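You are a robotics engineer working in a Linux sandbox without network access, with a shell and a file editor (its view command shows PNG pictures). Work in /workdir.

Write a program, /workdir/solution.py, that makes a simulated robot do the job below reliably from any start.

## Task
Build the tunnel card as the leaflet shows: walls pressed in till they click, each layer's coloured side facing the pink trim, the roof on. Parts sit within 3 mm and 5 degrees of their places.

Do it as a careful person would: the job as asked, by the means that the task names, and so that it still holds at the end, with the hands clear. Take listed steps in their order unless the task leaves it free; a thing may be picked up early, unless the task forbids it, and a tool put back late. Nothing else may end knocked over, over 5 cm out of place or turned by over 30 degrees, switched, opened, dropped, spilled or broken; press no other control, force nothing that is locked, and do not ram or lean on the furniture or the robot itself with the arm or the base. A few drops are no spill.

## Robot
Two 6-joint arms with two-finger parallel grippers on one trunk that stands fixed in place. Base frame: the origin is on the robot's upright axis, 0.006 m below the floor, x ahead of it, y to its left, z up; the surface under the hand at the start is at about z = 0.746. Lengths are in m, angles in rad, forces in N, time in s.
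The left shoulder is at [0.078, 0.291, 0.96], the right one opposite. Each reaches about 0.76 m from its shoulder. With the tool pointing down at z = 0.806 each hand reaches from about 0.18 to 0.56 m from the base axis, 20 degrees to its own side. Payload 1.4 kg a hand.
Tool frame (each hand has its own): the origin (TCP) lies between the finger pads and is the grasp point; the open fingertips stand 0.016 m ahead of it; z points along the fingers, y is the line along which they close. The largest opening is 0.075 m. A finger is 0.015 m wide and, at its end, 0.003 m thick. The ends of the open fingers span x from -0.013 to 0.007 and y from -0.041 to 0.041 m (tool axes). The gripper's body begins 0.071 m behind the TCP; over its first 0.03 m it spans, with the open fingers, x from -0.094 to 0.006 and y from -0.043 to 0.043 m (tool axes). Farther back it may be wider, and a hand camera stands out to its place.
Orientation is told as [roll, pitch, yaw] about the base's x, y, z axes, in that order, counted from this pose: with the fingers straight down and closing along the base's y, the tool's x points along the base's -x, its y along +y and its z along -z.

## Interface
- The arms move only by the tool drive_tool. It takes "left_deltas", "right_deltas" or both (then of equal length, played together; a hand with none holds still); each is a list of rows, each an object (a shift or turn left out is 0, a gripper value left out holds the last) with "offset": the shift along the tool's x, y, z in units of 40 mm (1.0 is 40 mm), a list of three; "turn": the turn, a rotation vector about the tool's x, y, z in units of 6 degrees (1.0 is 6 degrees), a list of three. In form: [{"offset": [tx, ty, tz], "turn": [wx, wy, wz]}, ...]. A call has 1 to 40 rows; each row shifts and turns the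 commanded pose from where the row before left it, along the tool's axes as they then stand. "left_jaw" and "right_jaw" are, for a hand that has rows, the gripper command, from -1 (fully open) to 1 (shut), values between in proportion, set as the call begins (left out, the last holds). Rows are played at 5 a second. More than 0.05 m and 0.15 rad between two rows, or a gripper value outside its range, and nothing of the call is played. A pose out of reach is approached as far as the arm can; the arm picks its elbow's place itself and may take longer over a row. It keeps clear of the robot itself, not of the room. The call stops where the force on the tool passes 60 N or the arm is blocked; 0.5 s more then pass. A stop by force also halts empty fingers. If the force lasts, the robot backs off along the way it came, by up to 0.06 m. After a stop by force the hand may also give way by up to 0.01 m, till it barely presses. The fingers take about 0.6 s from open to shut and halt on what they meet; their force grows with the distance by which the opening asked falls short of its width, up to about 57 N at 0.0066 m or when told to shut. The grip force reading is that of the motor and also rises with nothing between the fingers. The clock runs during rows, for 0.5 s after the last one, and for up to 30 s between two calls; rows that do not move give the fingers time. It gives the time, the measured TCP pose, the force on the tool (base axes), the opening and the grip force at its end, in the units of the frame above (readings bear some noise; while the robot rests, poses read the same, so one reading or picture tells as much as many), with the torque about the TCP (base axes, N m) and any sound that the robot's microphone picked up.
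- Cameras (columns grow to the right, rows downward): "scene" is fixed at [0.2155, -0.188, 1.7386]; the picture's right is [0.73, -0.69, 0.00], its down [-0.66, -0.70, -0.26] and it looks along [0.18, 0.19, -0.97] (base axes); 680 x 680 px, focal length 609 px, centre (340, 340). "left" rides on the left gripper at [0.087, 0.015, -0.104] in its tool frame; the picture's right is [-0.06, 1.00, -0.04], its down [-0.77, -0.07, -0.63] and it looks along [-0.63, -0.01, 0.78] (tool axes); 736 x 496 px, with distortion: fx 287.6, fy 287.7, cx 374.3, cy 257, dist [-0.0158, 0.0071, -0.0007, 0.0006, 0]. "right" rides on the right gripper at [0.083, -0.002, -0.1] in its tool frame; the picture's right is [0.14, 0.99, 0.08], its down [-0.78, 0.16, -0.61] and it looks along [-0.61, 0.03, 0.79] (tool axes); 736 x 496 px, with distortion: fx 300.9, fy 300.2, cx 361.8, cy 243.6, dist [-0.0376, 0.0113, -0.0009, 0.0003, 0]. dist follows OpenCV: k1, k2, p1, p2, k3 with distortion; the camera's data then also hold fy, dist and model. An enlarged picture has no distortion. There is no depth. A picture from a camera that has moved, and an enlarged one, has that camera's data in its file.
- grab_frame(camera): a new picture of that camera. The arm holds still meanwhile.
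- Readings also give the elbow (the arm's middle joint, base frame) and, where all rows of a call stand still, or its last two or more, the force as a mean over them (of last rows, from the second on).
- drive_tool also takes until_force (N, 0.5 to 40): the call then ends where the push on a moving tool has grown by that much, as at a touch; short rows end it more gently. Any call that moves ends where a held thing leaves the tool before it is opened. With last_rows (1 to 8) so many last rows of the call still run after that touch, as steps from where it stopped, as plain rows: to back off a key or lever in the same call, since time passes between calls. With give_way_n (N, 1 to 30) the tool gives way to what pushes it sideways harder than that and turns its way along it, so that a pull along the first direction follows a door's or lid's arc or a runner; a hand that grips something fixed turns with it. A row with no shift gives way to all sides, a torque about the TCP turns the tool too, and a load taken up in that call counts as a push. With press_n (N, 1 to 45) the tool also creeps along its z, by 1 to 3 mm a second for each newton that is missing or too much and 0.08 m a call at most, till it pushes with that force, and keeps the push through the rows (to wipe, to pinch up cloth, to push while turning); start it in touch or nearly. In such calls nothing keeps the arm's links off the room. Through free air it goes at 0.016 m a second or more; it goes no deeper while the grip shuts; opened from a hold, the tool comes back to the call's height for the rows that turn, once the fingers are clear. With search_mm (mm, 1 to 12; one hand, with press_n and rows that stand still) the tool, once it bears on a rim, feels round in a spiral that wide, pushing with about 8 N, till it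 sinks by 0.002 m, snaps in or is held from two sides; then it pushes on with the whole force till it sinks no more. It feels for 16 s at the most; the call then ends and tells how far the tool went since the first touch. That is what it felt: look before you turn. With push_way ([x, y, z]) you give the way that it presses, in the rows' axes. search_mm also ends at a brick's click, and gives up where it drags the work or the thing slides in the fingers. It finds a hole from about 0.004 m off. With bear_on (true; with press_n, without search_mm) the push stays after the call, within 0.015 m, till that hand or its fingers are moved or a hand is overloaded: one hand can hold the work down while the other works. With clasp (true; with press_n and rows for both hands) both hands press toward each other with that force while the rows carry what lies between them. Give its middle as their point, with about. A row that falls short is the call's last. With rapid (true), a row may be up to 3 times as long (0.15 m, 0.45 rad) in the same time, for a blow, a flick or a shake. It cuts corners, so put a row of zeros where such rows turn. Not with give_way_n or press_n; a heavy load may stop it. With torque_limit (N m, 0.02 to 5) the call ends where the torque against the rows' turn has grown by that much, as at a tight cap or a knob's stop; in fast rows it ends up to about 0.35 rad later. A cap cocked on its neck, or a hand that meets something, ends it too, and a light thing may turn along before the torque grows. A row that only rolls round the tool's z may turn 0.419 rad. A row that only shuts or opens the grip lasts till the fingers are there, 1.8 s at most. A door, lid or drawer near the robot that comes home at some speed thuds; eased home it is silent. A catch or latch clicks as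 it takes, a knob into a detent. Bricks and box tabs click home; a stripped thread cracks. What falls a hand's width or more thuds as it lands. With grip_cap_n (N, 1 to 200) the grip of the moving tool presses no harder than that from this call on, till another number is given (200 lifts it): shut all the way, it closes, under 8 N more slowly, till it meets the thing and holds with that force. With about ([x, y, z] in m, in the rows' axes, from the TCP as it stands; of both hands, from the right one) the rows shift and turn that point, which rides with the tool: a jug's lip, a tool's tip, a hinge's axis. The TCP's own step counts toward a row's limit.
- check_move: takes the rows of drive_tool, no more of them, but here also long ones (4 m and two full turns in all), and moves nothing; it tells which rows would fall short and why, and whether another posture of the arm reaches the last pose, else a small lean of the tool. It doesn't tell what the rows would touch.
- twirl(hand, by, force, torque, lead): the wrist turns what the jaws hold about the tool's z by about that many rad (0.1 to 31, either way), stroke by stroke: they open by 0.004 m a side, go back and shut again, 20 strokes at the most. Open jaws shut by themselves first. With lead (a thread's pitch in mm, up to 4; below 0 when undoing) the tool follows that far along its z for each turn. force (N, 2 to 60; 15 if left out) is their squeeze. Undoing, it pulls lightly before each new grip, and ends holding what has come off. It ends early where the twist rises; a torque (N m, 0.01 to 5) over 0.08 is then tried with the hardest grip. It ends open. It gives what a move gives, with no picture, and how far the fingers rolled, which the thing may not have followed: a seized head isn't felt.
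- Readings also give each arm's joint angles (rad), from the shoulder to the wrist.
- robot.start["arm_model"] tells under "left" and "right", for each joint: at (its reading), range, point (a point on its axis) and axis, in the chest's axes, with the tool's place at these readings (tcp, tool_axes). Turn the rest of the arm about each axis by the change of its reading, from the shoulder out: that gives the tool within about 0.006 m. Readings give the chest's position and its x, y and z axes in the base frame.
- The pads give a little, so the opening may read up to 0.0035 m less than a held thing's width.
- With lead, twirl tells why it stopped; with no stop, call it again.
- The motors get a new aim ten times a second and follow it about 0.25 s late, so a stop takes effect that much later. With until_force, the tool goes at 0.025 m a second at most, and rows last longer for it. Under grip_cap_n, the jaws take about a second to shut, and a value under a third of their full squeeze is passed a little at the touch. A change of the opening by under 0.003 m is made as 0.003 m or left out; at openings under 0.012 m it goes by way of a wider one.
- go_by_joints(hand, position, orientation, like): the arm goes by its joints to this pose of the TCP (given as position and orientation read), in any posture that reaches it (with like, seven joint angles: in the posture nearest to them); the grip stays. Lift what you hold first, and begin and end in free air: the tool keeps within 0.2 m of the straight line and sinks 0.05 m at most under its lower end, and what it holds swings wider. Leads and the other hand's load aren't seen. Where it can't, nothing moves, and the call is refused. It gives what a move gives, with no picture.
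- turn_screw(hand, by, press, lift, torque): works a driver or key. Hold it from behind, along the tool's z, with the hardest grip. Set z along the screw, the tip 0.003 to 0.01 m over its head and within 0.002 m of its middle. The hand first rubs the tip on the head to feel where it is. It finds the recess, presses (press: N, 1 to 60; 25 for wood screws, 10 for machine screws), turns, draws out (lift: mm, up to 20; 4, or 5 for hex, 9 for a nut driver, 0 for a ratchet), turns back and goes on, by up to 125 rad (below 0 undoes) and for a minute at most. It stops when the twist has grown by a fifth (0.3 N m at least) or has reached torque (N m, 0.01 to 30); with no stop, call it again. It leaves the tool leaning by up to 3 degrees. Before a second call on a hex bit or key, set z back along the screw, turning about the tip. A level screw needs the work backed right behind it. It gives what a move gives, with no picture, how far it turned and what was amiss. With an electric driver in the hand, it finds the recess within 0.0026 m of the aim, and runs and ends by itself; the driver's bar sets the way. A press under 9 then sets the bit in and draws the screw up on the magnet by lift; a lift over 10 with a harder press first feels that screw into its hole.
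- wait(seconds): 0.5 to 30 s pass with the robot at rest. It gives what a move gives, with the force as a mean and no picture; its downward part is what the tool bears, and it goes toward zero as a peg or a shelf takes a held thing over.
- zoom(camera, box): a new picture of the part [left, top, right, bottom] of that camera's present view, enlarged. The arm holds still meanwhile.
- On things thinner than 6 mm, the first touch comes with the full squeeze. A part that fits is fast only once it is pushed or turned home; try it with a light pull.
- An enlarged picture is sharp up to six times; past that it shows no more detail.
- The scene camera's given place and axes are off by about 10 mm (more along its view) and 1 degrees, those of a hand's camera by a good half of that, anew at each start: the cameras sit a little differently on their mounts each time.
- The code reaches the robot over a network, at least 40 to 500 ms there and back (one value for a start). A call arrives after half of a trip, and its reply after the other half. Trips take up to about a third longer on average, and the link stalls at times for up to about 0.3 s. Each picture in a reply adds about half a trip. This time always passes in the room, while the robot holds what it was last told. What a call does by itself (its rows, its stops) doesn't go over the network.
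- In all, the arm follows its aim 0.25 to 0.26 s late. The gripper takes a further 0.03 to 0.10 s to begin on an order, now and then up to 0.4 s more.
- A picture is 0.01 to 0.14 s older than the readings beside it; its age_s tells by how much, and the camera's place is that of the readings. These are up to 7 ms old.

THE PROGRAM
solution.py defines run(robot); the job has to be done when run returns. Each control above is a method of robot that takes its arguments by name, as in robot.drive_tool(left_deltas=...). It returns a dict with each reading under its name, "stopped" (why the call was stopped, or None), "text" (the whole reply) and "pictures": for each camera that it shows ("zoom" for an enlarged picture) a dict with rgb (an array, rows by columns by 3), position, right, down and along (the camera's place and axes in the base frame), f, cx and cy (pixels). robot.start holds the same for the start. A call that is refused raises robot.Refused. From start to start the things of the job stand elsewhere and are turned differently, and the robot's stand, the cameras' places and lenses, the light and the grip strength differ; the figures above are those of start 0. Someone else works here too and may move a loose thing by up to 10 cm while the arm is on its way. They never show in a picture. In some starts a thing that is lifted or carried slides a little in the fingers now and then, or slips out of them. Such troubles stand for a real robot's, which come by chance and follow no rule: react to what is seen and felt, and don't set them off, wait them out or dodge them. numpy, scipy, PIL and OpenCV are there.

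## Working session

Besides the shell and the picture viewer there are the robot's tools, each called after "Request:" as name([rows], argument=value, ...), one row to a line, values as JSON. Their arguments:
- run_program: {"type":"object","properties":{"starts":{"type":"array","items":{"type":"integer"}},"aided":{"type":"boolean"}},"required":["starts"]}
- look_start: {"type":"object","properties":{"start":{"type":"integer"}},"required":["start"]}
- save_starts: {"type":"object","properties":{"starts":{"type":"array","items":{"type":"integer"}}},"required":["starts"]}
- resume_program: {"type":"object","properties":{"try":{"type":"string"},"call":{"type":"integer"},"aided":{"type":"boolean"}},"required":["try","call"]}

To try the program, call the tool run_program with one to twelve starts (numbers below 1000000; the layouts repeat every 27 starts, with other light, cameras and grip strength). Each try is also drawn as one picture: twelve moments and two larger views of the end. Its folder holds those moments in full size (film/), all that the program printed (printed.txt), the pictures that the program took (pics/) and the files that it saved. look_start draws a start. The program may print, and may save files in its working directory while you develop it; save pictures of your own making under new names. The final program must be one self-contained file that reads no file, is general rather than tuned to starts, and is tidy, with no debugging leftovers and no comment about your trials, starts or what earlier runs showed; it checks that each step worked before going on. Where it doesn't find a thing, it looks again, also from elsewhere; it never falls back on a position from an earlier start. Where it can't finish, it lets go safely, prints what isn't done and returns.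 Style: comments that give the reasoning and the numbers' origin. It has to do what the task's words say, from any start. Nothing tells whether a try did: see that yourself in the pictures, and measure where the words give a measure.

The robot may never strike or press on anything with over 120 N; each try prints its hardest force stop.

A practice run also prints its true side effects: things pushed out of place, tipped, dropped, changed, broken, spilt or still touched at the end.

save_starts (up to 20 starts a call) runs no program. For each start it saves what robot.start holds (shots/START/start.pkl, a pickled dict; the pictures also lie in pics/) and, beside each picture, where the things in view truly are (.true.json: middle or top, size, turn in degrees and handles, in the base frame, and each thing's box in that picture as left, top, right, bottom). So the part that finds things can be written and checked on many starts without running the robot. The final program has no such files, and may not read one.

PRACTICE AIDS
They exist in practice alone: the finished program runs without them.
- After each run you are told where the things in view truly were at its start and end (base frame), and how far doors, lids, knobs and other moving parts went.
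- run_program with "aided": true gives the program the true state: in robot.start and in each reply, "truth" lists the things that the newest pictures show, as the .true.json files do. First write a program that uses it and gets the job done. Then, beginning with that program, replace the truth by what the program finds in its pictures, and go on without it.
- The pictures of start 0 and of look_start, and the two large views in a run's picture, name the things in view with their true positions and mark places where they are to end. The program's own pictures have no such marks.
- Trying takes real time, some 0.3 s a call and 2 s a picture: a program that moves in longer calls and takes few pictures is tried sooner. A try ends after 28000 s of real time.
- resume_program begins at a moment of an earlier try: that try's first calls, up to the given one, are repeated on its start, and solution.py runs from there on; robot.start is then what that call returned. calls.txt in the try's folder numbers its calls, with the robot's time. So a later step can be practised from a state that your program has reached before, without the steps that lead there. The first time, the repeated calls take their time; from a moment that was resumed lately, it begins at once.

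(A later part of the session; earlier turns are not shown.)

```bash
cd /workdir; cat src/i_job.py
```

```text
# ---------------------------------------------------------------------------------------------
# Handling the parts
# ---------------------------------------------------------------------------------------------

def pinch_on(arm):
    """The tool's pose on the held part, which can slide and swivel between the pads but stays
    flat against them."""
    meant = arm.held.grasp.T
    return stepped(meant, step_between(arm.held.T @ meant, arm.tool()) * [1, 0, 1, 0, 1, 0])


def hold(arm, part, grasp):
    """Note that the fingers have shut on the part."""
    arm.held, part.arm, part.grasp = part, arm, grasp
    arm.grip = inverse(pinch_on(arm))
    part.T = arm.tool() @ arm.grip


def gripping(arm):
    """The pads give, so the opening reads up to a millimetre or two less than the part is wide."""
    width = arm.held.grasp.width * arm.cell.scale
    return max(width - 3.5, 0.9) < arm.opening() < width + 2


def check_hold(arm):
    if not gripping(arm):
        raise Trouble(f"the {arm.held.name} is not in the fingers")


def close_in(arm, T):
    """From the approach, bring the open fingers round a thing and shut them."""
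    arm.move(shifted(T, 0.6 * (approach(T) - T)[:3, 3]), T, pace=8)
    arm.settle(T)
    if abs(step_between(T, arm.tool())[1]) > 3 or arm.pushed():
        arm.move(approach(T), pace=8)
        raise Trouble(f"the {arm.name} hand does not get to its grasp")
    arm.set_jaws(0)
    LOG('closed', arm.opening(), SIX(inverse(T) @ arm.tool()))  # DEV


def take(cell, part, arm, grasp, P):
    """Take the part, which lies at P, and lift it clear of its stand."""
    part.T = P
    cell.travel(arm, approach(P @ grasp.T), gape(grasp))
    if not still_there(cell, part, [cell.glance(arm)]):
        raise Trouble(f"the {part.name} has been moved")
    T = part.T @ grasp.T
    close_in(arm, T)
    hold(arm, part, grasp)
    arm.move(shifted(T, LIFT * UP), pace=6)
    # The board is loose, and would be dragged along by a part that has jammed in it.
    if (arm.tool() - T)[2, 3] < LIFT / 2 and cell.state[arm.name + "_force"][2] < -5:
        arm.move(T, pace=6)
        let_go(arm)
        raise Trouble(f"the {part.name} sticks in its stand")
    check_hold(arm)


def draw_nearer(cell, arm):
    """Draw the arm's end of the board nearer by the empty stand of its wall. The hand swings
    about the board's other end, which thus stays put; the middle moves 2 of the 5 cm allowed."""
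    x, y = WALL_STANDS[cell.arms.index(arm)]
    T = min((pose((x - 13.5, y, 21), pointing(tilt, 0)) for tilt in range(0, 50, 10)),
            key=lambda T: effort(cell, arm, [T, approach(T)], 53) + T[2, 2] * 5)
    park(cell, cell.other(arm))
    cell.travel(arm, approach(T), 53)
    cell.glance(arm)
    close_in(arm, T)
    cell.drawn = True
    start, pivot = arm.tool(), pose((0, -y, 0))

    def swing(mm):
        return turned(pivot, UP * mm / (2 * y)) @ inverse(pivot)

    # The wrist gives by centimetres before the board slides, so the pull grows bit by bit.
    for _ in range(10):
        step = step_between(arm.tool(), swing(40) @ start)
        if (start - arm.tool())[0, 3] < 34:
            step *= min(10 / np.linalg.norm(step), 1)
            arm.move(stepped(arm.tool(), step), pace=5, nudge=True)
            LOG('  draw', SIX(inverse(start) @ arm.tool()), cell.state[arm.name + '_force'], cell.state[arm.name + '_wrist_torque'])  # DEV
    arm.move(arm.tool(), pace=5)
    arm.set_jaws(53)
    cell.stand = inverse(swing((start - arm.tool())[0, 3])) @ cell.stand
    arm.move(shifted(arm.tool(), 30 * UP), shifted(arm.tool(), 60 * UP), pace=8)
    look_around(cell)


def let_go(arm):
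    """Open a little, and least between the layers; then draw the fingers off."""
    part, arm.held = arm.held, None
    arm.set_jaws(part.grasp.width + (4 if part.kind == "layer" else 8))
    arm.move(shifted(arm.tool(), 12 * UP), approach(arm.tool()), pace=8, nudge=True)


def watch(cell, arm, views):
    """Measure in pictures from both hands where the held part and the tunnel are."""
    part, pictures = arm.held, list(views.values())
    check_hold(arm)
    measure_tunnel(cell, pictures)
    pinch, results = pinch_on(arm), []
    bends = hanging(pinch[:3, 3]) if part.kind == "layer" else rigid
    for mm, degrees, searches in ((4, 2, 5), (7, 4, 5), (14, 10, 10)):
        part.expect(arm.tool() @ inverse(pinch), (mm, 0.5, mm), (0.5, degrees, 0.5), pinch, bends)
        found = locate(part, pictures, cell.bodies(), cell.random, 0.86, searches)
        results.append((found - mm / 200, part.T, part.bend))       # a small slip is likelier
        if best(results)[0] > 0.76:
            break
    _, part.T, part.bend = best(results)
    found = refine(cell, pictures, part)
    for each, view in views.items():
        cell.pin(each, view.T)
    DEV['bend'] = part.bend @ part.bend  # DEV
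    # It is the foot that has to go in, so a bent layer is given the pose of its foot.
    left, right = part.bent(np.array([(0, LAYER_WIDTH / 2, 0), (0, -LAYER_WIDTH / 2, 0)]))
    part.expect(part.T @ pose((left + right) / 2, UP * (right - left)[0] / LAYER_WIDTH), 1, 1)
    LOG('watch', part.name, found, SIX(inverse(mouth(cell, part)) @ part.T), 'slid', SIX(inverse(arm.tool() @ arm.grip) @ part.T), 'base', SIX(cell.base.T)[[0, 1, 5]], 'bend', DEV['bend'])  # DEV
    SNAP('watch ' + part.name, pictures, cell.bodies())  # DEV
    return found > 0.58


def close_ups(cell, part):
    """Enlarged pictures of the part and what is under it, from hands that have moved
    little since they last saw the board."""
    zone = carry(part.T, np.r_[part.shape.hull, part.shape.hull - 22 * UP])
    views = {arm: cell.photograph(arm.name, arm.camera(), zone) for arm in cell.arms}
    for arm, view in views.items():
        view.expect(view.T, 0.7, 0.25)
        found = fit([view], cell.bodies(), [cell.board, cell.base, *cell.built()[:2]], [view])
        # From close by the fit can slip by a groove; then it finds under 0.56 of the edges.
        if found["all"] < 0.6:
            view.T = best([(0.6, view.T), (cell.find_parts(view), view.T)])[1]
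        cell.pin(arm, view.T)
    return views


def remeasure_grip(cell, arm, glances=None):
    if not (glances and watch(cell, arm, glances)):
        # The near camera sees little but the tunnel, so the far one tells first if that has crept.
        measure_tunnel(cell, [cell.glance(cell.other(arm))])
        if not watch(cell, arm, close_ups(cell, arm.held)):
            raise Trouble(f"the {arm.held.name} is not to be seen in the fingers")
    arm.grip = inverse(arm.tool()) @ arm.held.T


def hand_over(cell, giver, place, grasp):
    part, taker = giver.held, cell.other(giver)
    cell.travel(giver, place @ inverse(giver.grip))
    view = look_from(cell, taker, carry(place, 50 * UP), 300, 35, -55 * taker.side)
    remeasure_grip(cell, giver, {taker: view, giver: cell.glance(giver)})
    T = part.T @ grasp.T
    cell.travel(taker, approach(T), gape(grasp))
    cell.glance(taker)
    close_in(taker, T)
    hold(taker, part, grasp)
    check_hold(taker)
    let_go(giver)
    check_hold(taker)
    park(cell, giver)
    return taker


def mouth(cell, part):
    """The pose at which the part's foot is just about to enter its slot, grooves or pockets."""
    return shifted(cell.seat(part), part.rim * UP)


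def steer(arm, goal, down, gain, pace=4):
    """Lower the held part, and take away a share of its error beside the goal's upright line.
    Gives its new step from the goal."""
    off = step_between(goal, arm.tool() @ arm.grip)
    off = np.r_[off[:2] * (1 - gain), off[2] - down, off[3:] * (1 - gain)]
    arm.move(stepped(goal, off) @ inverse(arm.grip), pace=pace, nudge=True)
    check_hold(arm)
    return step_between(goal, arm.held.T)


def foot_errors(part, off):
    """How far a small step takes each point of the part's foot."""
    return off[:3] + np.cross(off[3:], part.shape.hull[part.shape.hull[:, 2] == 0])


def entered(cell, part, within=3):
    """Whether all of the part's foot lies below the rim, and in the right opening."""
    errors = foot_errors(part, step_between(mouth(cell, part), part.T))
    return errors[:, 2].max() < -2 and np.abs(errors[:, :2]).max() < within


def peck(arm, goal):
    """Lower the part in small steps, steering it over its opening. The joints stick and slip by
    about as much as the parts have play, so it may land on the rim. Then it lags behind or,
    if it is a layer, bows and skids aside, and the push is taken off it again."""
    part, waited = arm.held, 0
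    off = step_between(goal, part.T)
    aim = off[2]
    while off[2] > (-6 if part.kind == "layer" else -3.5):
        miss = (np.abs(foot_errors(part, off)).max(0)[:2] / part.play).max()
        wait = miss > 1 + max(off[2] - 2, 0) and off[2] > 0.8 and waited < 5
        down = 0 if wait else max(1.6, off[2] - 4)
        off = steer(arm, goal, down, 0.7 if off[2] > 0.3 else 0.2)
        aim, waited = off[2] if off[2] > 1.2 else aim - down, waited + wait
        LOG('  peck', round(aim, 1), off / [1, 1, 1, DEG, DEG, DEG], arm.cell.state[arm.name + '_force'])  # DEV
        if (aim < -3 and off[2] - aim > 3.5) or (off[2] < 0 and abs(off[0]) > 2.3) \
                or arm.cell.state[arm.name + "_force"][2] > 9:
            return arm.move(shifted(goal, (off[2] + 1) * UP) @ inverse(arm.grip), pace=4)


def bring_over(cell, arm):
    """Carry the held part over its place, and set the other hand up to watch."""
    part, observer = arm.held, cell.other(arm)
    for _ in range(3):
        ways = [shifted(mouth(cell, part), height * UP) @ inverse(arm.grip) for height in (28, 22, 16)]
        cell.travel(arm, next((T for T in ways if arm.joints_for(T)[1] > 3), ways[-1]))
        check_hold(arm)
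        target = mouth(cell, part)[:3, 3] * [1, 1, 0.8] + 15 * UP
        view = look_from(cell, observer, target, 280, 35, 55 * arm.side)
        remeasure_grip(cell, arm, {observer: view, arm: cell.glance(arm)})
        if np.linalg.norm(step_between(mouth(cell, part), part.T)[:2]) < 15:
            return
        park(cell, observer)
    raise Trouble("the base does not stay where it is")


def thread(cell, arm):
    """Start the held part in. After a miss it is lifted off again: rubbing it about on the rim
    would only drag the loose base along."""
    part = arm.held
    for attempt in range(12):
        arm.move(shifted(mouth(cell, part), 7 * UP) @ inverse(arm.grip), pace=5, nudge=True)
        remeasure_grip(cell, arm)
        # If the pictures mislead by a few tenths, aiming a little beside the mark makes up for it.
        scatter = cell.random.normal(size=6) * min(attempt, 6) * [0.08, 0.08, 0, 0, 0, 0.001]
        peck(arm, stepped(mouth(cell, part), scatter))
        if entered(cell, part) and watch(cell, arm, close_ups(cell, part)) and entered(cell, part):
            LOG('IN', part.name, attempt)  # DEV
            return
        arm.move(shifted(arm.tool(), 8 * UP), pace=5, nudge=True)
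    raise Trouble(f"the {part.name} did not go in")


def lower(arm, goal):
    """Line the held layer up and lower it to the goal. Tells whether it got there: where it
    catches, the tool lags behind its steps or skids aside as the card begins to bow."""
    off = step_between(goal, arm.held.T)
    for _ in range(4):
        if abs(off[0]) > 0.8 or off[1] > 0.4:
            off = steer(arm, goal, 0, 0.7)
    lag = -1        # the joints' friction swallows some of the first step
    DEV['trace'] = []  # DEV
    while off[2] > 2:
        before, off = off, steer(arm, goal, 3, 0.4)
        lag = 0.8 * lag + off[2] - before[2] + 3
        DEV['trace'].append('%.0f:%.1f,%.1f,%.1f' % (off[2] + goal[2, 3] - 12, off[0], off[1], lag))  # DEV
        if lag > 3.5 or arm.pushed() or abs(off[0]) > max(2.3, abs(before[0])):
            return False
    return True


def rock_up(arm, strokes):
    """Raise a layer that has caught. A corner can be wedged so tightly that the light tunnel
    would come up with it; rocking the layer within its plane works that loose."""
    for _ in range(strokes):
        arm.move(*(shifted(arm.held.T @ pose(turn=(roll, 0, 0)), rise * UP) @ inverse(arm.grip)
                   for roll, rise in ((0, 3), (-0.03, 4), (0.03, 5), (0, 5.5))), pace=10, nudge=True)


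def slide_down(cell, arm):
    """Guide a layer down its grooves for as far as the hand has room: a drop of 25 mm is
    enough to bow it and knock a wall loose. The layers' left edges are the rougher ones, so they
    are run down the right wall. Where one catches all the same, it is raised and lined up anew."""
    part = arm.held
    height = next((h for h in range(3, 50, 2) if 7 > effort(
        cell, arm, [shifted(cell.seat(part), h * UP) @ inverse(arm.grip)], 3, ignore=[part])), 52)
    for attempt in range(8):
        hold(arm, part, part.grasp)
        goal = cell.seat(part) @ pose((0, -0.6, height))
        if lower(arm, goal):
            LOG('SLID', part.name, attempt, height, *DEV['trace'])  # DEV
            return
        LOG('CAUGHT', part.name, attempt, cell.state[arm.name + '_force'], *DEV['trace'])  # DEV
        rock_up(arm, 3)     # the first two strokes do little but take the strain out of the arm
        if entered(cell, part, GROOVE_PITCH):
            remeasure_grip(cell, arm)
        if not entered(cell, part, GROOVE_PITCH / 2):
            rock_up(arm, 1)
            thread(cell, arm)


def press(cell, arm, part, T):
    """With the tool stopped at T, push ever harder: a wall till it clicks (push fits take 38 N at
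    most), a layer lightly. If the fingers slide or the part gives way, that is the end of it."""
    force, clicks, strayed = 0, cell.clicks, 0
    while cell.clicks == clicks and force < (45 if part.kind == "wall" else 6) and strayed < 12:
        force += 3
        strayed = arm.bear_down(T, part.T[:3, 3] if arm.held else carry(T, 16 * UP),
                                (force - 1.5, force))
        LOG('  press', force, strayed, cell.state[arm.name + '_force'])  # DEV
    arm.bear_down(T, T[:3, 3], np.linspace(force, 0, 8)[1:])
    part.clicked |= cell.clicks > clicks
    LOG('PRESSED', part.name, force, strayed, cell.clicks - clicks)  # DEV


def push_on_top(cell, arm, part):
    """Press a part that the fingers can't hold well enough with their shut tips."""
    T = part.T @ part.grasp.T
    while cell.clearance(arm, T, 0) < 0:
        T = shifted(T, UP)
    cell.travel(arm, shifted(T, 12 * UP), 0)
    arm.settle(shifted(T, 3 * UP))
    press(cell, arm, part, shifted(T, (cell.seat(part) - part.T)[2, 3] * UP))
    arm.move(shifted(T, 12 * UP), approach(T), pace=8)


def loosen(cell, arm, part):
    """A layer that has caught and cocked jams like a drawer, and pushing only buckles it. So it is
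    taken again, raised a little, set straight and guided past that spot."""
    T = part.T @ part.grasp.T
    cell.travel(arm, approach(T), gape(part.grasp))
    close_in(arm, T)
    hold(arm, part, part.grasp)
    if gripping(arm):
        height = min(step_between(cell.seat(part), part.T)[2], part.rim - 12)
        arm.move(shifted(cell.seat(part), (height + 6) * UP) @ inverse(arm.grip), pace=3, nudge=True)
        slide_down(cell, arm)
    LOG('LOOSEN', part.name, SIX(inverse(cell.seat(part)) @ part.T))  # DEV
    let_go(arm)


def face_tunnel(cell):
    for arm in cell.arms:
        park(cell, arm)
    for arm in cell.arms:
        look_from(cell, arm, carry(cell.base.T, 80 * UP), 300, 35, -55 * arm.side)


def find_at_seat(cell, part):
    """Look for a part that was let go, at its seat and all along its way there."""
    glances = [cell.glance(arm) for arm in cell.arms]
    part.T = cell.seat(part)
    measure_tunnel(cell, glances)
    views, bends = [], slotted if part.kind == "layer" else rigid
    for part.T in (cell.seat(part), mouth(cell, part)):
        views += close_ups(cell, part).values()
        results = []
        for height in range(0, part.rim + 4, 8):
            # The less of it is in, the more it can lean. At its seat, fewer of its edges stand out.
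            part.expect(shifted(cell.seat(part), height * UP), (0.6, 0.7, 2.5),
                        0.6 + height / part.rim, bends=bends)
            found = locate(part, views, cell.bodies(), cell.random, 0.85, 2 if height else 4)
            results.append((found + 0.05 * (height == 0), part.T, part.bend))
        part.expect(best(results)[1], 1, 1, bends=bends)
        part.bend = best(results)[2]
        found = refine(cell, views, part)
        LOG('  scan', np.array([r[0] for r in results]))  # DEV
        if found > 0.82:
            break
    LOG('PLACED', part.name, found, SIX(inverse(cell.base.T @ part.place) @ part.T), 'base', SIX(cell.base.T)[[0, 1, 5]], 'bow', carry(inverse(cell.seat(part)) @ part.T, part.bent(np.array([(0, 0, 45.)])))[0, 0])  # DEV
    SNAP('placed ' + part.name, views, cell.bodies())  # DEV
    return found > 0.55


def send_home(cell, part):
    """See that a part that is started in has gone all the way, and help it if it has not."""
    for attempt in range(15):
        seen = find_at_seat(cell, part)
        # A pop does not tell which wall has come unclicked, so both are seen to first.
        if cell.popped:
            for wall in cell.parts[:2]:
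                wall.placed = wall.clicked = cell.popped = False
            return face_tunnel(cell)
        if not (seen and entered(cell, part, GROOVE_PITCH / 2)):
            raise Trouble(f"the {part.name} is not in its place")
        arm, height = part.arm, step_between(cell.seat(part), part.T)[2]
        # Half the 3 mm that are allowed is aimed at, and a little more is settled for later.
        leeway = min(1.5 + 0.15 * attempt, 2.5)
        # A click may go unheard, but it also shows: before it, a wall stands 1.4 mm higher.
        if height < (0.6 if part.kind == "wall" and not part.clicked else leeway):
            part.placed = True
            return
        if part.kind == "roof":
            break
        if part.kind == "layer" and \
                cell.clearance(arm, part.T @ part.grasp.T, 23, ignore=[part]) > 1:
            loosen(cell, arm, part)
        else:
            push_on_top(cell, arm, part)
    raise Trouble(f"the {part.name} does not go home")


def install(cell, part):
    """Take the part from wherever it is now and build it in."""
    held = any(arm.held for arm in cell.arms)
    if not held and (part.kind == "roof" or not entered(cell, part, GROOVE_PITCH / 2)):
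        cost, way, handover = plan(cell, part)
        # So high a cost means that the arm would be within 8 mm of its full stretch.
        if cost > 11 - part.setbacks and part.T[0, 3] > 50 and part.kind != "wall" and not cell.drawn:
            draw_nearer(cell, cell.arms[int(part.T[1, 3] < 0)])
            cost, way, handover = plan(cell, part)
        if way is None:
            raise Trouble(f"the {part.name} can't be taken where it is")
        park(cell, cell.other(way[0]))
        take(cell, part, *way)
        if handover:
            hand_over(cell, part.arm, *handover)
    arm = part.arm
    if arm.held:
        bring_over(cell, arm)
        thread(cell, arm)
        if part.kind == "layer":
            slide_down(cell, arm)
        else:
            press(cell, arm, part, shifted(cell.seat(part), UP) @ inverse(arm.grip))
        let_go(arm)
    send_home(cell, part)


def recover(cell, part):
    """After a mishap: get the hands clear and see where the part is now."""
    part.setbacks += 1
    for arm in cell.arms:
        if arm.held and (arm is not part.arm or not gripping(arm) or entered(cell, part)):
            let_go(arm)
    off = step_between(mouth(cell, part), part.T)
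    over_seat = np.linalg.norm(off[:2]) < 20
    if any(arm.held for arm in cell.arms):
        rock_up(part.arm, 3 + over_seat * int(max(-off[2], 0) / 5))
        return park(cell, cell.other(part.arm))
    cell.robot.grab_frame(camera="scene")  # DEV
    if over_seat:
        face_tunnel(cell)
        if find_at_seat(cell, part):
            return
    for arm in cell.arms:
        park(cell, arm)
    seek(cell, part)


def set_down(cell, arm):
    """Put the held part on the nearest free spot of the board."""
    part = arm.held
    spots = [shifted(levelled(part.T), (x, y, 4) - part.T[:3, 3] * [1, 1, 0])
             for x, y in product(range(-120, 121, 20), range(-280, 281, 20))]
    for spot in sorted(spots, key=lambda spot: np.linalg.norm((spot - part.T)[:3, 3])):
        T = spot @ inverse(arm.grip)
        if effort(cell, arm, [T], 75, grip=(part, arm.grip)) < 10:
            cell.travel(arm, T)
            arm.move(shifted(T, -4 * UP), pace=2)
            break
    let_go(arm)


def persist(cell, task, *arguments, remedy=None):
    """Do a task, five times at the most, with a remedy after each mishap. Tells whether it worked."""
    for attempt in range(5):
        try:
            if attempt and remedy:
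                remedy(cell, *arguments)
            task(cell, *arguments)
            return True
        except (Trouble, cell.robot.Refused) as trouble:
            LOG('TROUBLE', trouble)  # DEV
            print(f"Setback: {trouble}.")
    return False


def build(cell):
    going = persist(cell, survey)
    # There are eight parts, but the walls come up again whenever one of them has popped out.
    for _ in range(20):
        missing = [part for part in cell.parts if not part.placed]
        going = going and missing and persist(cell, install, missing[0], remedy=recover)
    for arm in sorted(cell.arms, key=lambda arm: arm.held is not None):
        if arm.held and not persist(cell, set_down, arm):
            persist(cell, lambda _: let_go(arm))
        persist(cell, park, arm)
    if missing:
        print("Not built in:", ", ".join(part.name for part in missing))
    else:
        print("The tunnel card is built.")


def run(robot):
    robot = Spy(robot)  # DEV
    cell = Cell(robot)
    DEV['cell'] = cell  # DEV
    try: return build(cell)  # DEV
    except Exception: LOG(traceback.format_exc()); return print(traceback.format_exc()[-200:])  # DEV
    build(cell)
```

```bash
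cd /workdir; cat src/h_plan.py
```

```text
# ---------------------------------------------------------------------------------------------
# Choosing grasps. The board lies at the edge of the arms' reach, so the tool has to be tilted,
# and a part that one hand can take may have to be put in by the other.
# ---------------------------------------------------------------------------------------------

# T: the tool in the part's axes. width: what lies between the fingers. cost: how much worse than
# an upright grasp at the middle it is; costs are added up over a plan.
Grasp = namedtuple("Grasp", "T width cost")
HALF_TURN = pose(turn=UP * np.pi)
LIFT = 28       # takes a part out of its stand, which is 18 high, even if the arm trails


def wall_grasps():
    return [Grasp(pose((x, 0, 86), pointing(tilt, 0)), 12, tilt / 10 - x / 8)
            for tilt in range(0, 66, 5) for x in (-2, -12)]


def layer_grasps():
    """By the band above the window, with the tool tilted within the layer's plane; and with the
    fingers' thin ends, which fit between two layers."""
    return [Grasp(pose((0, y * side, 87), pointing(tilt, -90 * side)), 3,
                  abs(tilt) / 20 + (y / 35) ** 2 + (tilt < 0) + (y * tilt < 0))
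            for side in (1, -1) for tilt in range(-38, 75, 8) for y in range(-51, 52, 17)]


def roof_grasps():
    """Across its width; or, where that is out of reach, by an end, with a finger in the window."""
    across = [Grasp(pose((0, y * side, z), pointing(tilt, -90 * side)), 59,
                    abs(tilt) / 20 + (y / 40) ** 2 + (z - 11) / 2 + (tilt < 0))
              for side in (1, -1) for tilt in range(-32, 57, 8) for y in range(-60, 61, 20)
              for z in (11, 13) if y * tilt >= 0]
    ends = [Grasp(pose((-tilt / 3, y, z), pointing(tilt, 0)), 25, 5 + tilt / 20 + (z - 11) / 2)
            for y in (-62.5, 62.5) for tilt in range(0, 49, 8) for z in (13, 18)]
    return across + ends


def gape(grasp):
    """The opening with which to come at a part."""
    return min(grasp.width + 20, 75)


def effort(cell, arm, poses, opening, **others):
    """A cost that grows as reach or room get tight at any of these tool poses."""
    reach = min(arm.joints_for(T)[1] for T in poses)
    if reach < 3:
        return np.inf
    room = min(cell.clearance(arm, T, opening, **others) for T in poses)
    return 40 / reach + 8 / room if room > 1.2 else np.inf


def approach(T):
    """From where the hand comes to a grasp: half from above, half along its fingers."""
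    return shifted(T, 30 * (UP - T[:3, 2]))


def ways_to_take(cell, part):
    """Cost, arm, grasp and the part's pose for each way to take the part."""
    ways = []
    for arm, grasp, turn in product(cell.arms, part.grasps, part.turns):
        T = part.T @ turn @ grasp.T
        cost = effort(cell, arm, [T, shifted(T, LIFT * UP), approach(T)], gape(grasp))
        ways.append((cost, arm, grasp, part.T @ turn))
    return [way for way in ways if way[0] < np.inf]


def effort_to_put(cell, arm, part, grasp):
    """From above its opening down to its seat or, for a layer, to where it may jam."""
    poses = [shifted(cell.seat(part), height * UP) @ grasp.T
             for height in (part.rim + 16, max(part.rim - 45, 0))]
    return effort(cell, arm, poses, grasp.width + 8, ignore=[part]) + grasp.cost


def meeting_place(cell, part, giver, given, taker, grasp):
    """A pose of the part, in free air, at which one hand can take it from the other."""
    beside = giver.hand(given.T, given.width + 12)
    centres, radii = taker.hand(grasp.T, gape(grasp))
    if (cdist(centres, beside[0]) - beside[1] - radii[:, None]).min() < 8:
        return None
    places = []
    for step in cell.random.normal((-70, 0, 150, 0, -0.2, 0), (60, 70, 25, .2, .25, .25), (150, 6)):
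        P = pose(step[:3], step[3:])
        reach = min(arm.joints_for(T)[1] for arm, g in ((giver, given), (taker, grasp))
                    for T in (P @ g.T, approach(P @ g.T)))
        places.append((min(reach, 40) - 20 * np.linalg.norm(step[3:]), P))
    for merit, P in sorted(places, key=lambda place: -place[0])[:30]:
        if merit > 5 and min(cell.clearance(arm, P @ g.T, gape(g), grip=(part, inverse(g.T)))
                             for arm, g in ((giver, given), (taker, grasp))) > 25:
            return P
    return None


def plan(cell, part):
    """The least cost, that way to take the part, and a handover (pose, new grasp) if needed."""
    takes = ways_to_take(cell, part)
    plans = [(way[0] + effort_to_put(cell, way[1], part, way[2]), way, None) for way in takes]
    if min([cost for cost, _, _ in plans], default=np.inf) > 14:
        puts = [(effort_to_put(cell, arm, part, grasp), arm, grasp)
                for arm, grasp in product(cell.arms, part.grasps)]
        plans += [(way[0] + way[2].cost / 2 + cost + 6, way, grasp)
                  for way in takes for cost, arm, grasp in puts if arm is not way[1]]
    # After a setback, chance has a say, so that the same thing is not tried over and over.
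    plans.sort(key=lambda entry: entry[0] + part.setbacks * cell.random.normal())
    for cost, way, grasp in plans:
        if cost == np.inf:
            break
        arm = way[1]
        place = None if grasp is None else meeting_place(cell, part, arm, way[2], cell.other(arm), grasp)
        if grasp is None or place is not None:
            LOG('plan', part.name, cost, arm.name, GR(way[2].T), *(('HAND', GR(grasp.T), SIX(place)) if grasp else ()))  # DEV
            return cost, way[1:], grasp and (place, grasp)
    return np.inf, None, None
```

```bash
cd /workdir; cat src/a_base.py src/b_shapes.py src/c_kit.py
```

```text
"""Builds the tunnel card: both walls pressed into the base till they click, the five layers slid
down their grooves with the coloured side towards the pink trim, and the roof set on top.

The parts have about half a millimetre of play, while the arms' readings are off by millimetres
and degrees. So everything is measured in pictures from the hands' cameras, against the board's
grid: one hand carries a part while the other watches it go in. Each step is checked by sight,
feel or sound, and after a mishap the part is looked for again and the step is repeated.
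"""
from collections import namedtuple
from functools import lru_cache
from itertools import permutations, product

import cv2
import numpy as np
from scipy.linalg import block_diag
from scipy.spatial.distance import cdist
from scipy.spatial.transform import Rotation

DEG = np.pi / 180


# ---------------------------------------------------------------------------------------------
# Poses are 4 x 4 matrices. A "step" is six numbers: a shift and a rotation vector.
# ---------------------------------------------------------------------------------------------

def pose(place=(0, 0, 0), turn=(0, 0, 0)):
    """The pose with this origin, turned by a rotation vector or matrix."""
    T = np.eye(4)
    T[:3, :3] = turn if np.ndim(turn) == 2 else cv2.Rodrigues(np.array(turn, float))[0]
    T[:3, 3] = place
    return T


def inverse(T):
    return pose(-T[:3, :3].T @ T[:3, 3], T[:3, :3].T)


def stepped(T, step):
    """T after a step that is given in its own axes."""
    return T @ pose(step[:3], step[3:])


def step_between(A, B):
    D = inverse(A) @ B
    return np.r_[D[:3, 3], Rotation.from_matrix(D[:3, :3]).as_rotvec()]


def motion(frame, point):
    """The matrix that turns a small step of a frame into shift and turn of a point riding on it."""
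    R = frame[:3, :3]
    return np.block([[R, np.cross(R.T, point - frame[:3, 3]).T], [np.zeros((3, 3)), R]])


def between(A, B, pace):
    """Poses on the straight way from A to B, B included; 4 mrad count as one millimetre."""
    step = step_between(A, B)
    count = int(max(np.linalg.norm(step[:3]), 250 * np.linalg.norm(step[3:])) / pace) + 1
    return [stepped(A, step * (i + 1) / count) for i in range(count)]


def scaled(T, factor):
    return pose(T[:3, 3] * factor, T[:3, :3])


def shifted(T, by):
    return pose(T[:3, 3] + by, T[:3, :3])


def turned(T, by):
    return pose(T[:3, 3], pose(turn=by)[:3, :3] @ T[:3, :3])


def carry(T, points):
    return np.asarray(points) @ T[:3, :3].T + T[:3, 3]


def unit(v):
    return v / np.maximum(np.linalg.norm(v, axis=-1, keepdims=True), 1e-12)


class Shape:
    """A rigid part as its sharp edges (to match with pictures) and boxes (what it hides)."""

    def __init__(self):
        self.edges, self.boxes = [], []

    def edge(self, a, b, side_a, side_b, line=False):
        """An edge with the normals of the two faces that meet in it; or a printed thin line.
        The last column is, for one of many parallel edges, how far along x the next one lies."""
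        self.edges.append(np.r_[a, b, side_a, side_b, line, 0])

    def prism(self, outline, low, high, axis=2, ends=(0, 1), sides=True):
        """Edges of an outline (anticlockwise round material) drawn out along an axis."""
        def lift(p, h):
            return np.roll([p[0], p[1], h], axis + 1)
        outline = np.array(outline, float)
        run = unit(np.roll(outline, -1, 0) - outline)
        out = [lift((d[1], -d[0]), 0) for d in run]
        for i, (p, q) in enumerate(zip(outline, np.roll(outline, -1, 0))):
            for end in ends:
                h = (low, high)[end]
                self.edge(lift(p, h), lift(q, h), out[i], lift((0, 0), 2 * end - 1))
            if sides and out[i] @ out[i - 1] < 0.75:
                self.edge(lift(p, low), lift(p, high), out[i], out[i - 1])

    def box(self, x, y, dx, dy, low, high):
        self.boxes.append([x - dx / 2, y - dy / 2, low, x + dx / 2, y + dy / 2, high])

    def done(self):
        self.edges, self.boxes = np.array(self.edges), np.array(self.boxes)
        # Points on the edges of the box round it, to keep it clear of things when it is carried.
        self.low, self.high = self.edges[:, :3].min(0), self.edges[:, :3].max(0)
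        marks = [np.linspace(a, b, int((b - a) / 8) + 2) for a, b in zip(self.low, self.high)]
        grid = np.stack(np.meshgrid(*marks), -1).reshape(-1, 3)
        self.hull = grid[((grid == self.low) | (grid == self.high)).sum(1) >= 2]
        return self


def oblong(x, y, dx, dy):
    return np.array([[-1, -1], [1, -1], [1, 1], [-1, 1]]) * [dx / 2, dy / 2] + [x, y]


UP = np.array([0.0, 0.0, 1.0])


# ---------------------------------------------------------------------------------------------
# The kit, as measured in close-up pictures. Board axes: the origin is the middle of the blue
# top, x points away from the pink trim, y to the robot's left, z up. Kits differ in size but
# not in proportion, so lengths on the board are in the kit's own millimetres (a grid square
# is 20); how long these are is found from the arms' motion.
# ---------------------------------------------------------------------------------------------

BASE_TOP, SLOT_FLOOR, SLOT_X, SLOT_Y = 12, 4, 10, 63      # slots of 51 x 13 for walls of 50 x 12
WALL_HEIGHT, GROOVE_PITCH = 105, 9.8                      # grooves 3.9 wide for layers 3 thick
LAYER_WIDTH, LAYER_HEIGHT = 121, 90
ROOF_POCKET = 6                                           # how far the roof sinks over the walls
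# The leaflet's order, from the rearmost groove forward: name, window and the colour of the band
# along the top of the front (red, green, blue).
LAYERS = [("orange", None, (183, 115, 93)), ("purple", "frame", (90, 66, 136)),
          ("teal", "frame", (32, 94, 99)), ("pink", "frame", (154, 62, 101)),
          ("cream", "oval", (152, 147, 143))]
LAYER_STANDS = [(-85, 190), (0, 190), (90, 190), (-80, -190), (5, -190)]
WALL_STANDS = [(20, 315), (-40, -315)]
ROOF_STAND = (95, -220, 8)
TABLE = -8


def board_shape():
    """The board with its grid and the stands for the parts."""
    s = Shape()
    s.prism(oblong(0, 0, 299.4, 719.6), TABLE, 0, ends=(1,), sides=False)
    for x in range(-140, 141, 20):
        s.edge((x, -350, 0), (x, 350, 0), UP, UP, line=True)
    for y in range(-350, 351, 20):
        s.edge((-140, y, 0), (140, y, 0), UP, UP, line=True)
    blocks = [(*c, 10, 20) for stand in LAYER_STANDS for c in oblong(*stand, 14, 76)]
    blocks += [(*c, 20, 10) for stand in WALL_STANDS for c in oblong(*stand, 27, 23)]
    for block in blocks:
        s.prism(oblong(*block), 0, 17.6, ends=(1,))
        s.box(*block, 0, 18)
    for y in (-40, 40):
        s.box(ROOF_STAND[0], ROOF_STAND[1] + y, 60, 8, 0, 8)
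    return s.done()


def base_shape():
    """A plate with two slots; as it is laid out, its axes are those of the board."""
    s = Shape()
    s.prism(oblong(2, 0, 84, 156), 0, BASE_TOP)
    s.edge((-23.7, -70, BASE_TOP), (-23.7, 70, BASE_TOP), UP, UP)      # the trim's straight side
    s.box(2, 0, 84, 156, 0, SLOT_FLOOR)
    for piece in ((2, 0, 84, 113), (2, 73.75, 84, 8.5), (2, -73.75, 84, 8.5),
                  (-27.75, 0, 24.5, 156), (39.75, 0, 8.5, 156)):
        s.box(*piece, 0, BASE_TOP)
    for y in (-SLOT_Y, SLOT_Y):
        for top in (SLOT_FLOOR, BASE_TOP):
            s.prism(oblong(SLOT_X, y, 51, 13)[::-1], 0, top, ends=(1,), sides=False)
    return s.done()


def wall_shape():
    """Five grooves in either face; the origin is in the middle of its foot."""
    s = Shape()
    face = [(-25, -6)]
    for x in np.arange(-2, 3) * GROOVE_PITCH:
        face += [(x - 1.93, -6), (x - 1.93, -2), (x + 1.93, -2), (x + 1.93, -6)]
    face = np.array(face + [(25, -6)])
    s.prism(np.r_[face, -face], 0, WALL_HEIGHT)
    for edge in s.edges:
        edge[13] = 3.9 * (edge[2] != edge[5] and abs(edge[0]) < 24)
    s.box(0, 0, 50, 4, 0, WALL_HEIGHT)
    for a, b in zip(face[0::4, 0], face[1::4, 0]):
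        s.box((a + b) / 2, 0, b - a, 12, 0, WALL_HEIGHT)
    return s.done()


def layer_shape(window):
    """The coloured side faces -x; the origin is in the middle of its foot."""
    s = Shape()
    y, z = LAYER_WIDTH / 2, LAYER_HEIGHT
    s.prism([(2.5 - y, 0), (y - 2.5, 0), (y, 2.5), (y, z), (-y, z), (-y, 2.5)], -1.47, 1.47, axis=0)
    s.box(0, 0, 2.94, LAYER_WIDTH, 0, z)
    if window == "oval":
        t = -np.arange(32) * np.pi / 16
        s.prism(np.c_[47 * np.cos(t), 46 + 32 * np.sin(t)], -1.47, 1.47, axis=0)
    if window == "frame":
        for x in (-1.47, 1.47):
            for a, b in (((-44, 77), (44, 77)), ((-50.5, 50), (-50.5, 70)), ((50.5, 50), (50.5, 70))):
                s.edge((x, *a), (x, *b), (x, 0, 0), (x, 0, 0))
    return s.done()


def hanging(pinch):
    """How a layer bends that hangs by this point. Once it has been strained it stays bent by some
    degrees, each side by itself; the numbers are the likely bends 70 mm from the fingers."""
    sizes = {(1, 0): 1, (0, 1): 2.5, (2, 0): 2, (1, 1): 2, (0, 2): 2,
             (3, 0): 1, (2, 1): 1.5, (1, 2): 1.5, (0, 3): 1}
    return lambda y, z: [size * ((y - pinch[1]) / 70) ** i * ((z - pinch[2]) / 70) ** j
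                         for (i, j), size in sizes.items()]


def slotted(y, z):
    """The same for a layer in its grooves: mostly it bows between them."""
    u, v = y / 60, z / 45 - 1
    bows = [1.2, 1.2 * v, u, u * v, 0.5 * v * v]
    return [(1 - u * u) * bow for bow in bows] + [0.5 * v * v, 0.7 * u * v]


def roof_shape():
    """A frame round a window; the origin is in the middle of its underside."""
    s = Shape()
    s.prism(oblong(0, 0, 59, 150), 0, 12)
    window = np.array([(20.8, 47), (20.8, -47), (17.8, -50), (-17.8, -50)])
    s.prism(np.r_[window, -window], 0, 12, sides=False)
    for side in (-1, 1):
        s.box(side * 25.15, 0, 8.7, 150, 0, 12)
        s.box(0, side * 62.5, 59, 25, 0, 12)
    return s.done()


def finger_shape(opening):
    """The fingers' outline as their own camera sees it (tool axes, true millimetres)."""
    s = Shape()
    outline = np.array([(5.8, 22.8, -47.8), (5.6, 21.5, -44), (5.7, 8.6, -13.5), (5.5, 7.5, -10.3),
                        (5.5, 2.9, 15.5), (6, 1.8, 16.2), (4.7, 0, 16.5), (-5.2, 0, 16.5),
                        (-16.2, 0, 4.7), (-26.1, 0.6, -6.3), (-50, 2.1, -33)])
    for side in (-1, 1):
        line = (outline + [0, opening / 2, 0]) * [1, side, 1]
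        for a, b in zip(line, line[1:]):
            s.edge(a, b, (1, 0, 0), (1, 0, 0))
    return s.done()
```

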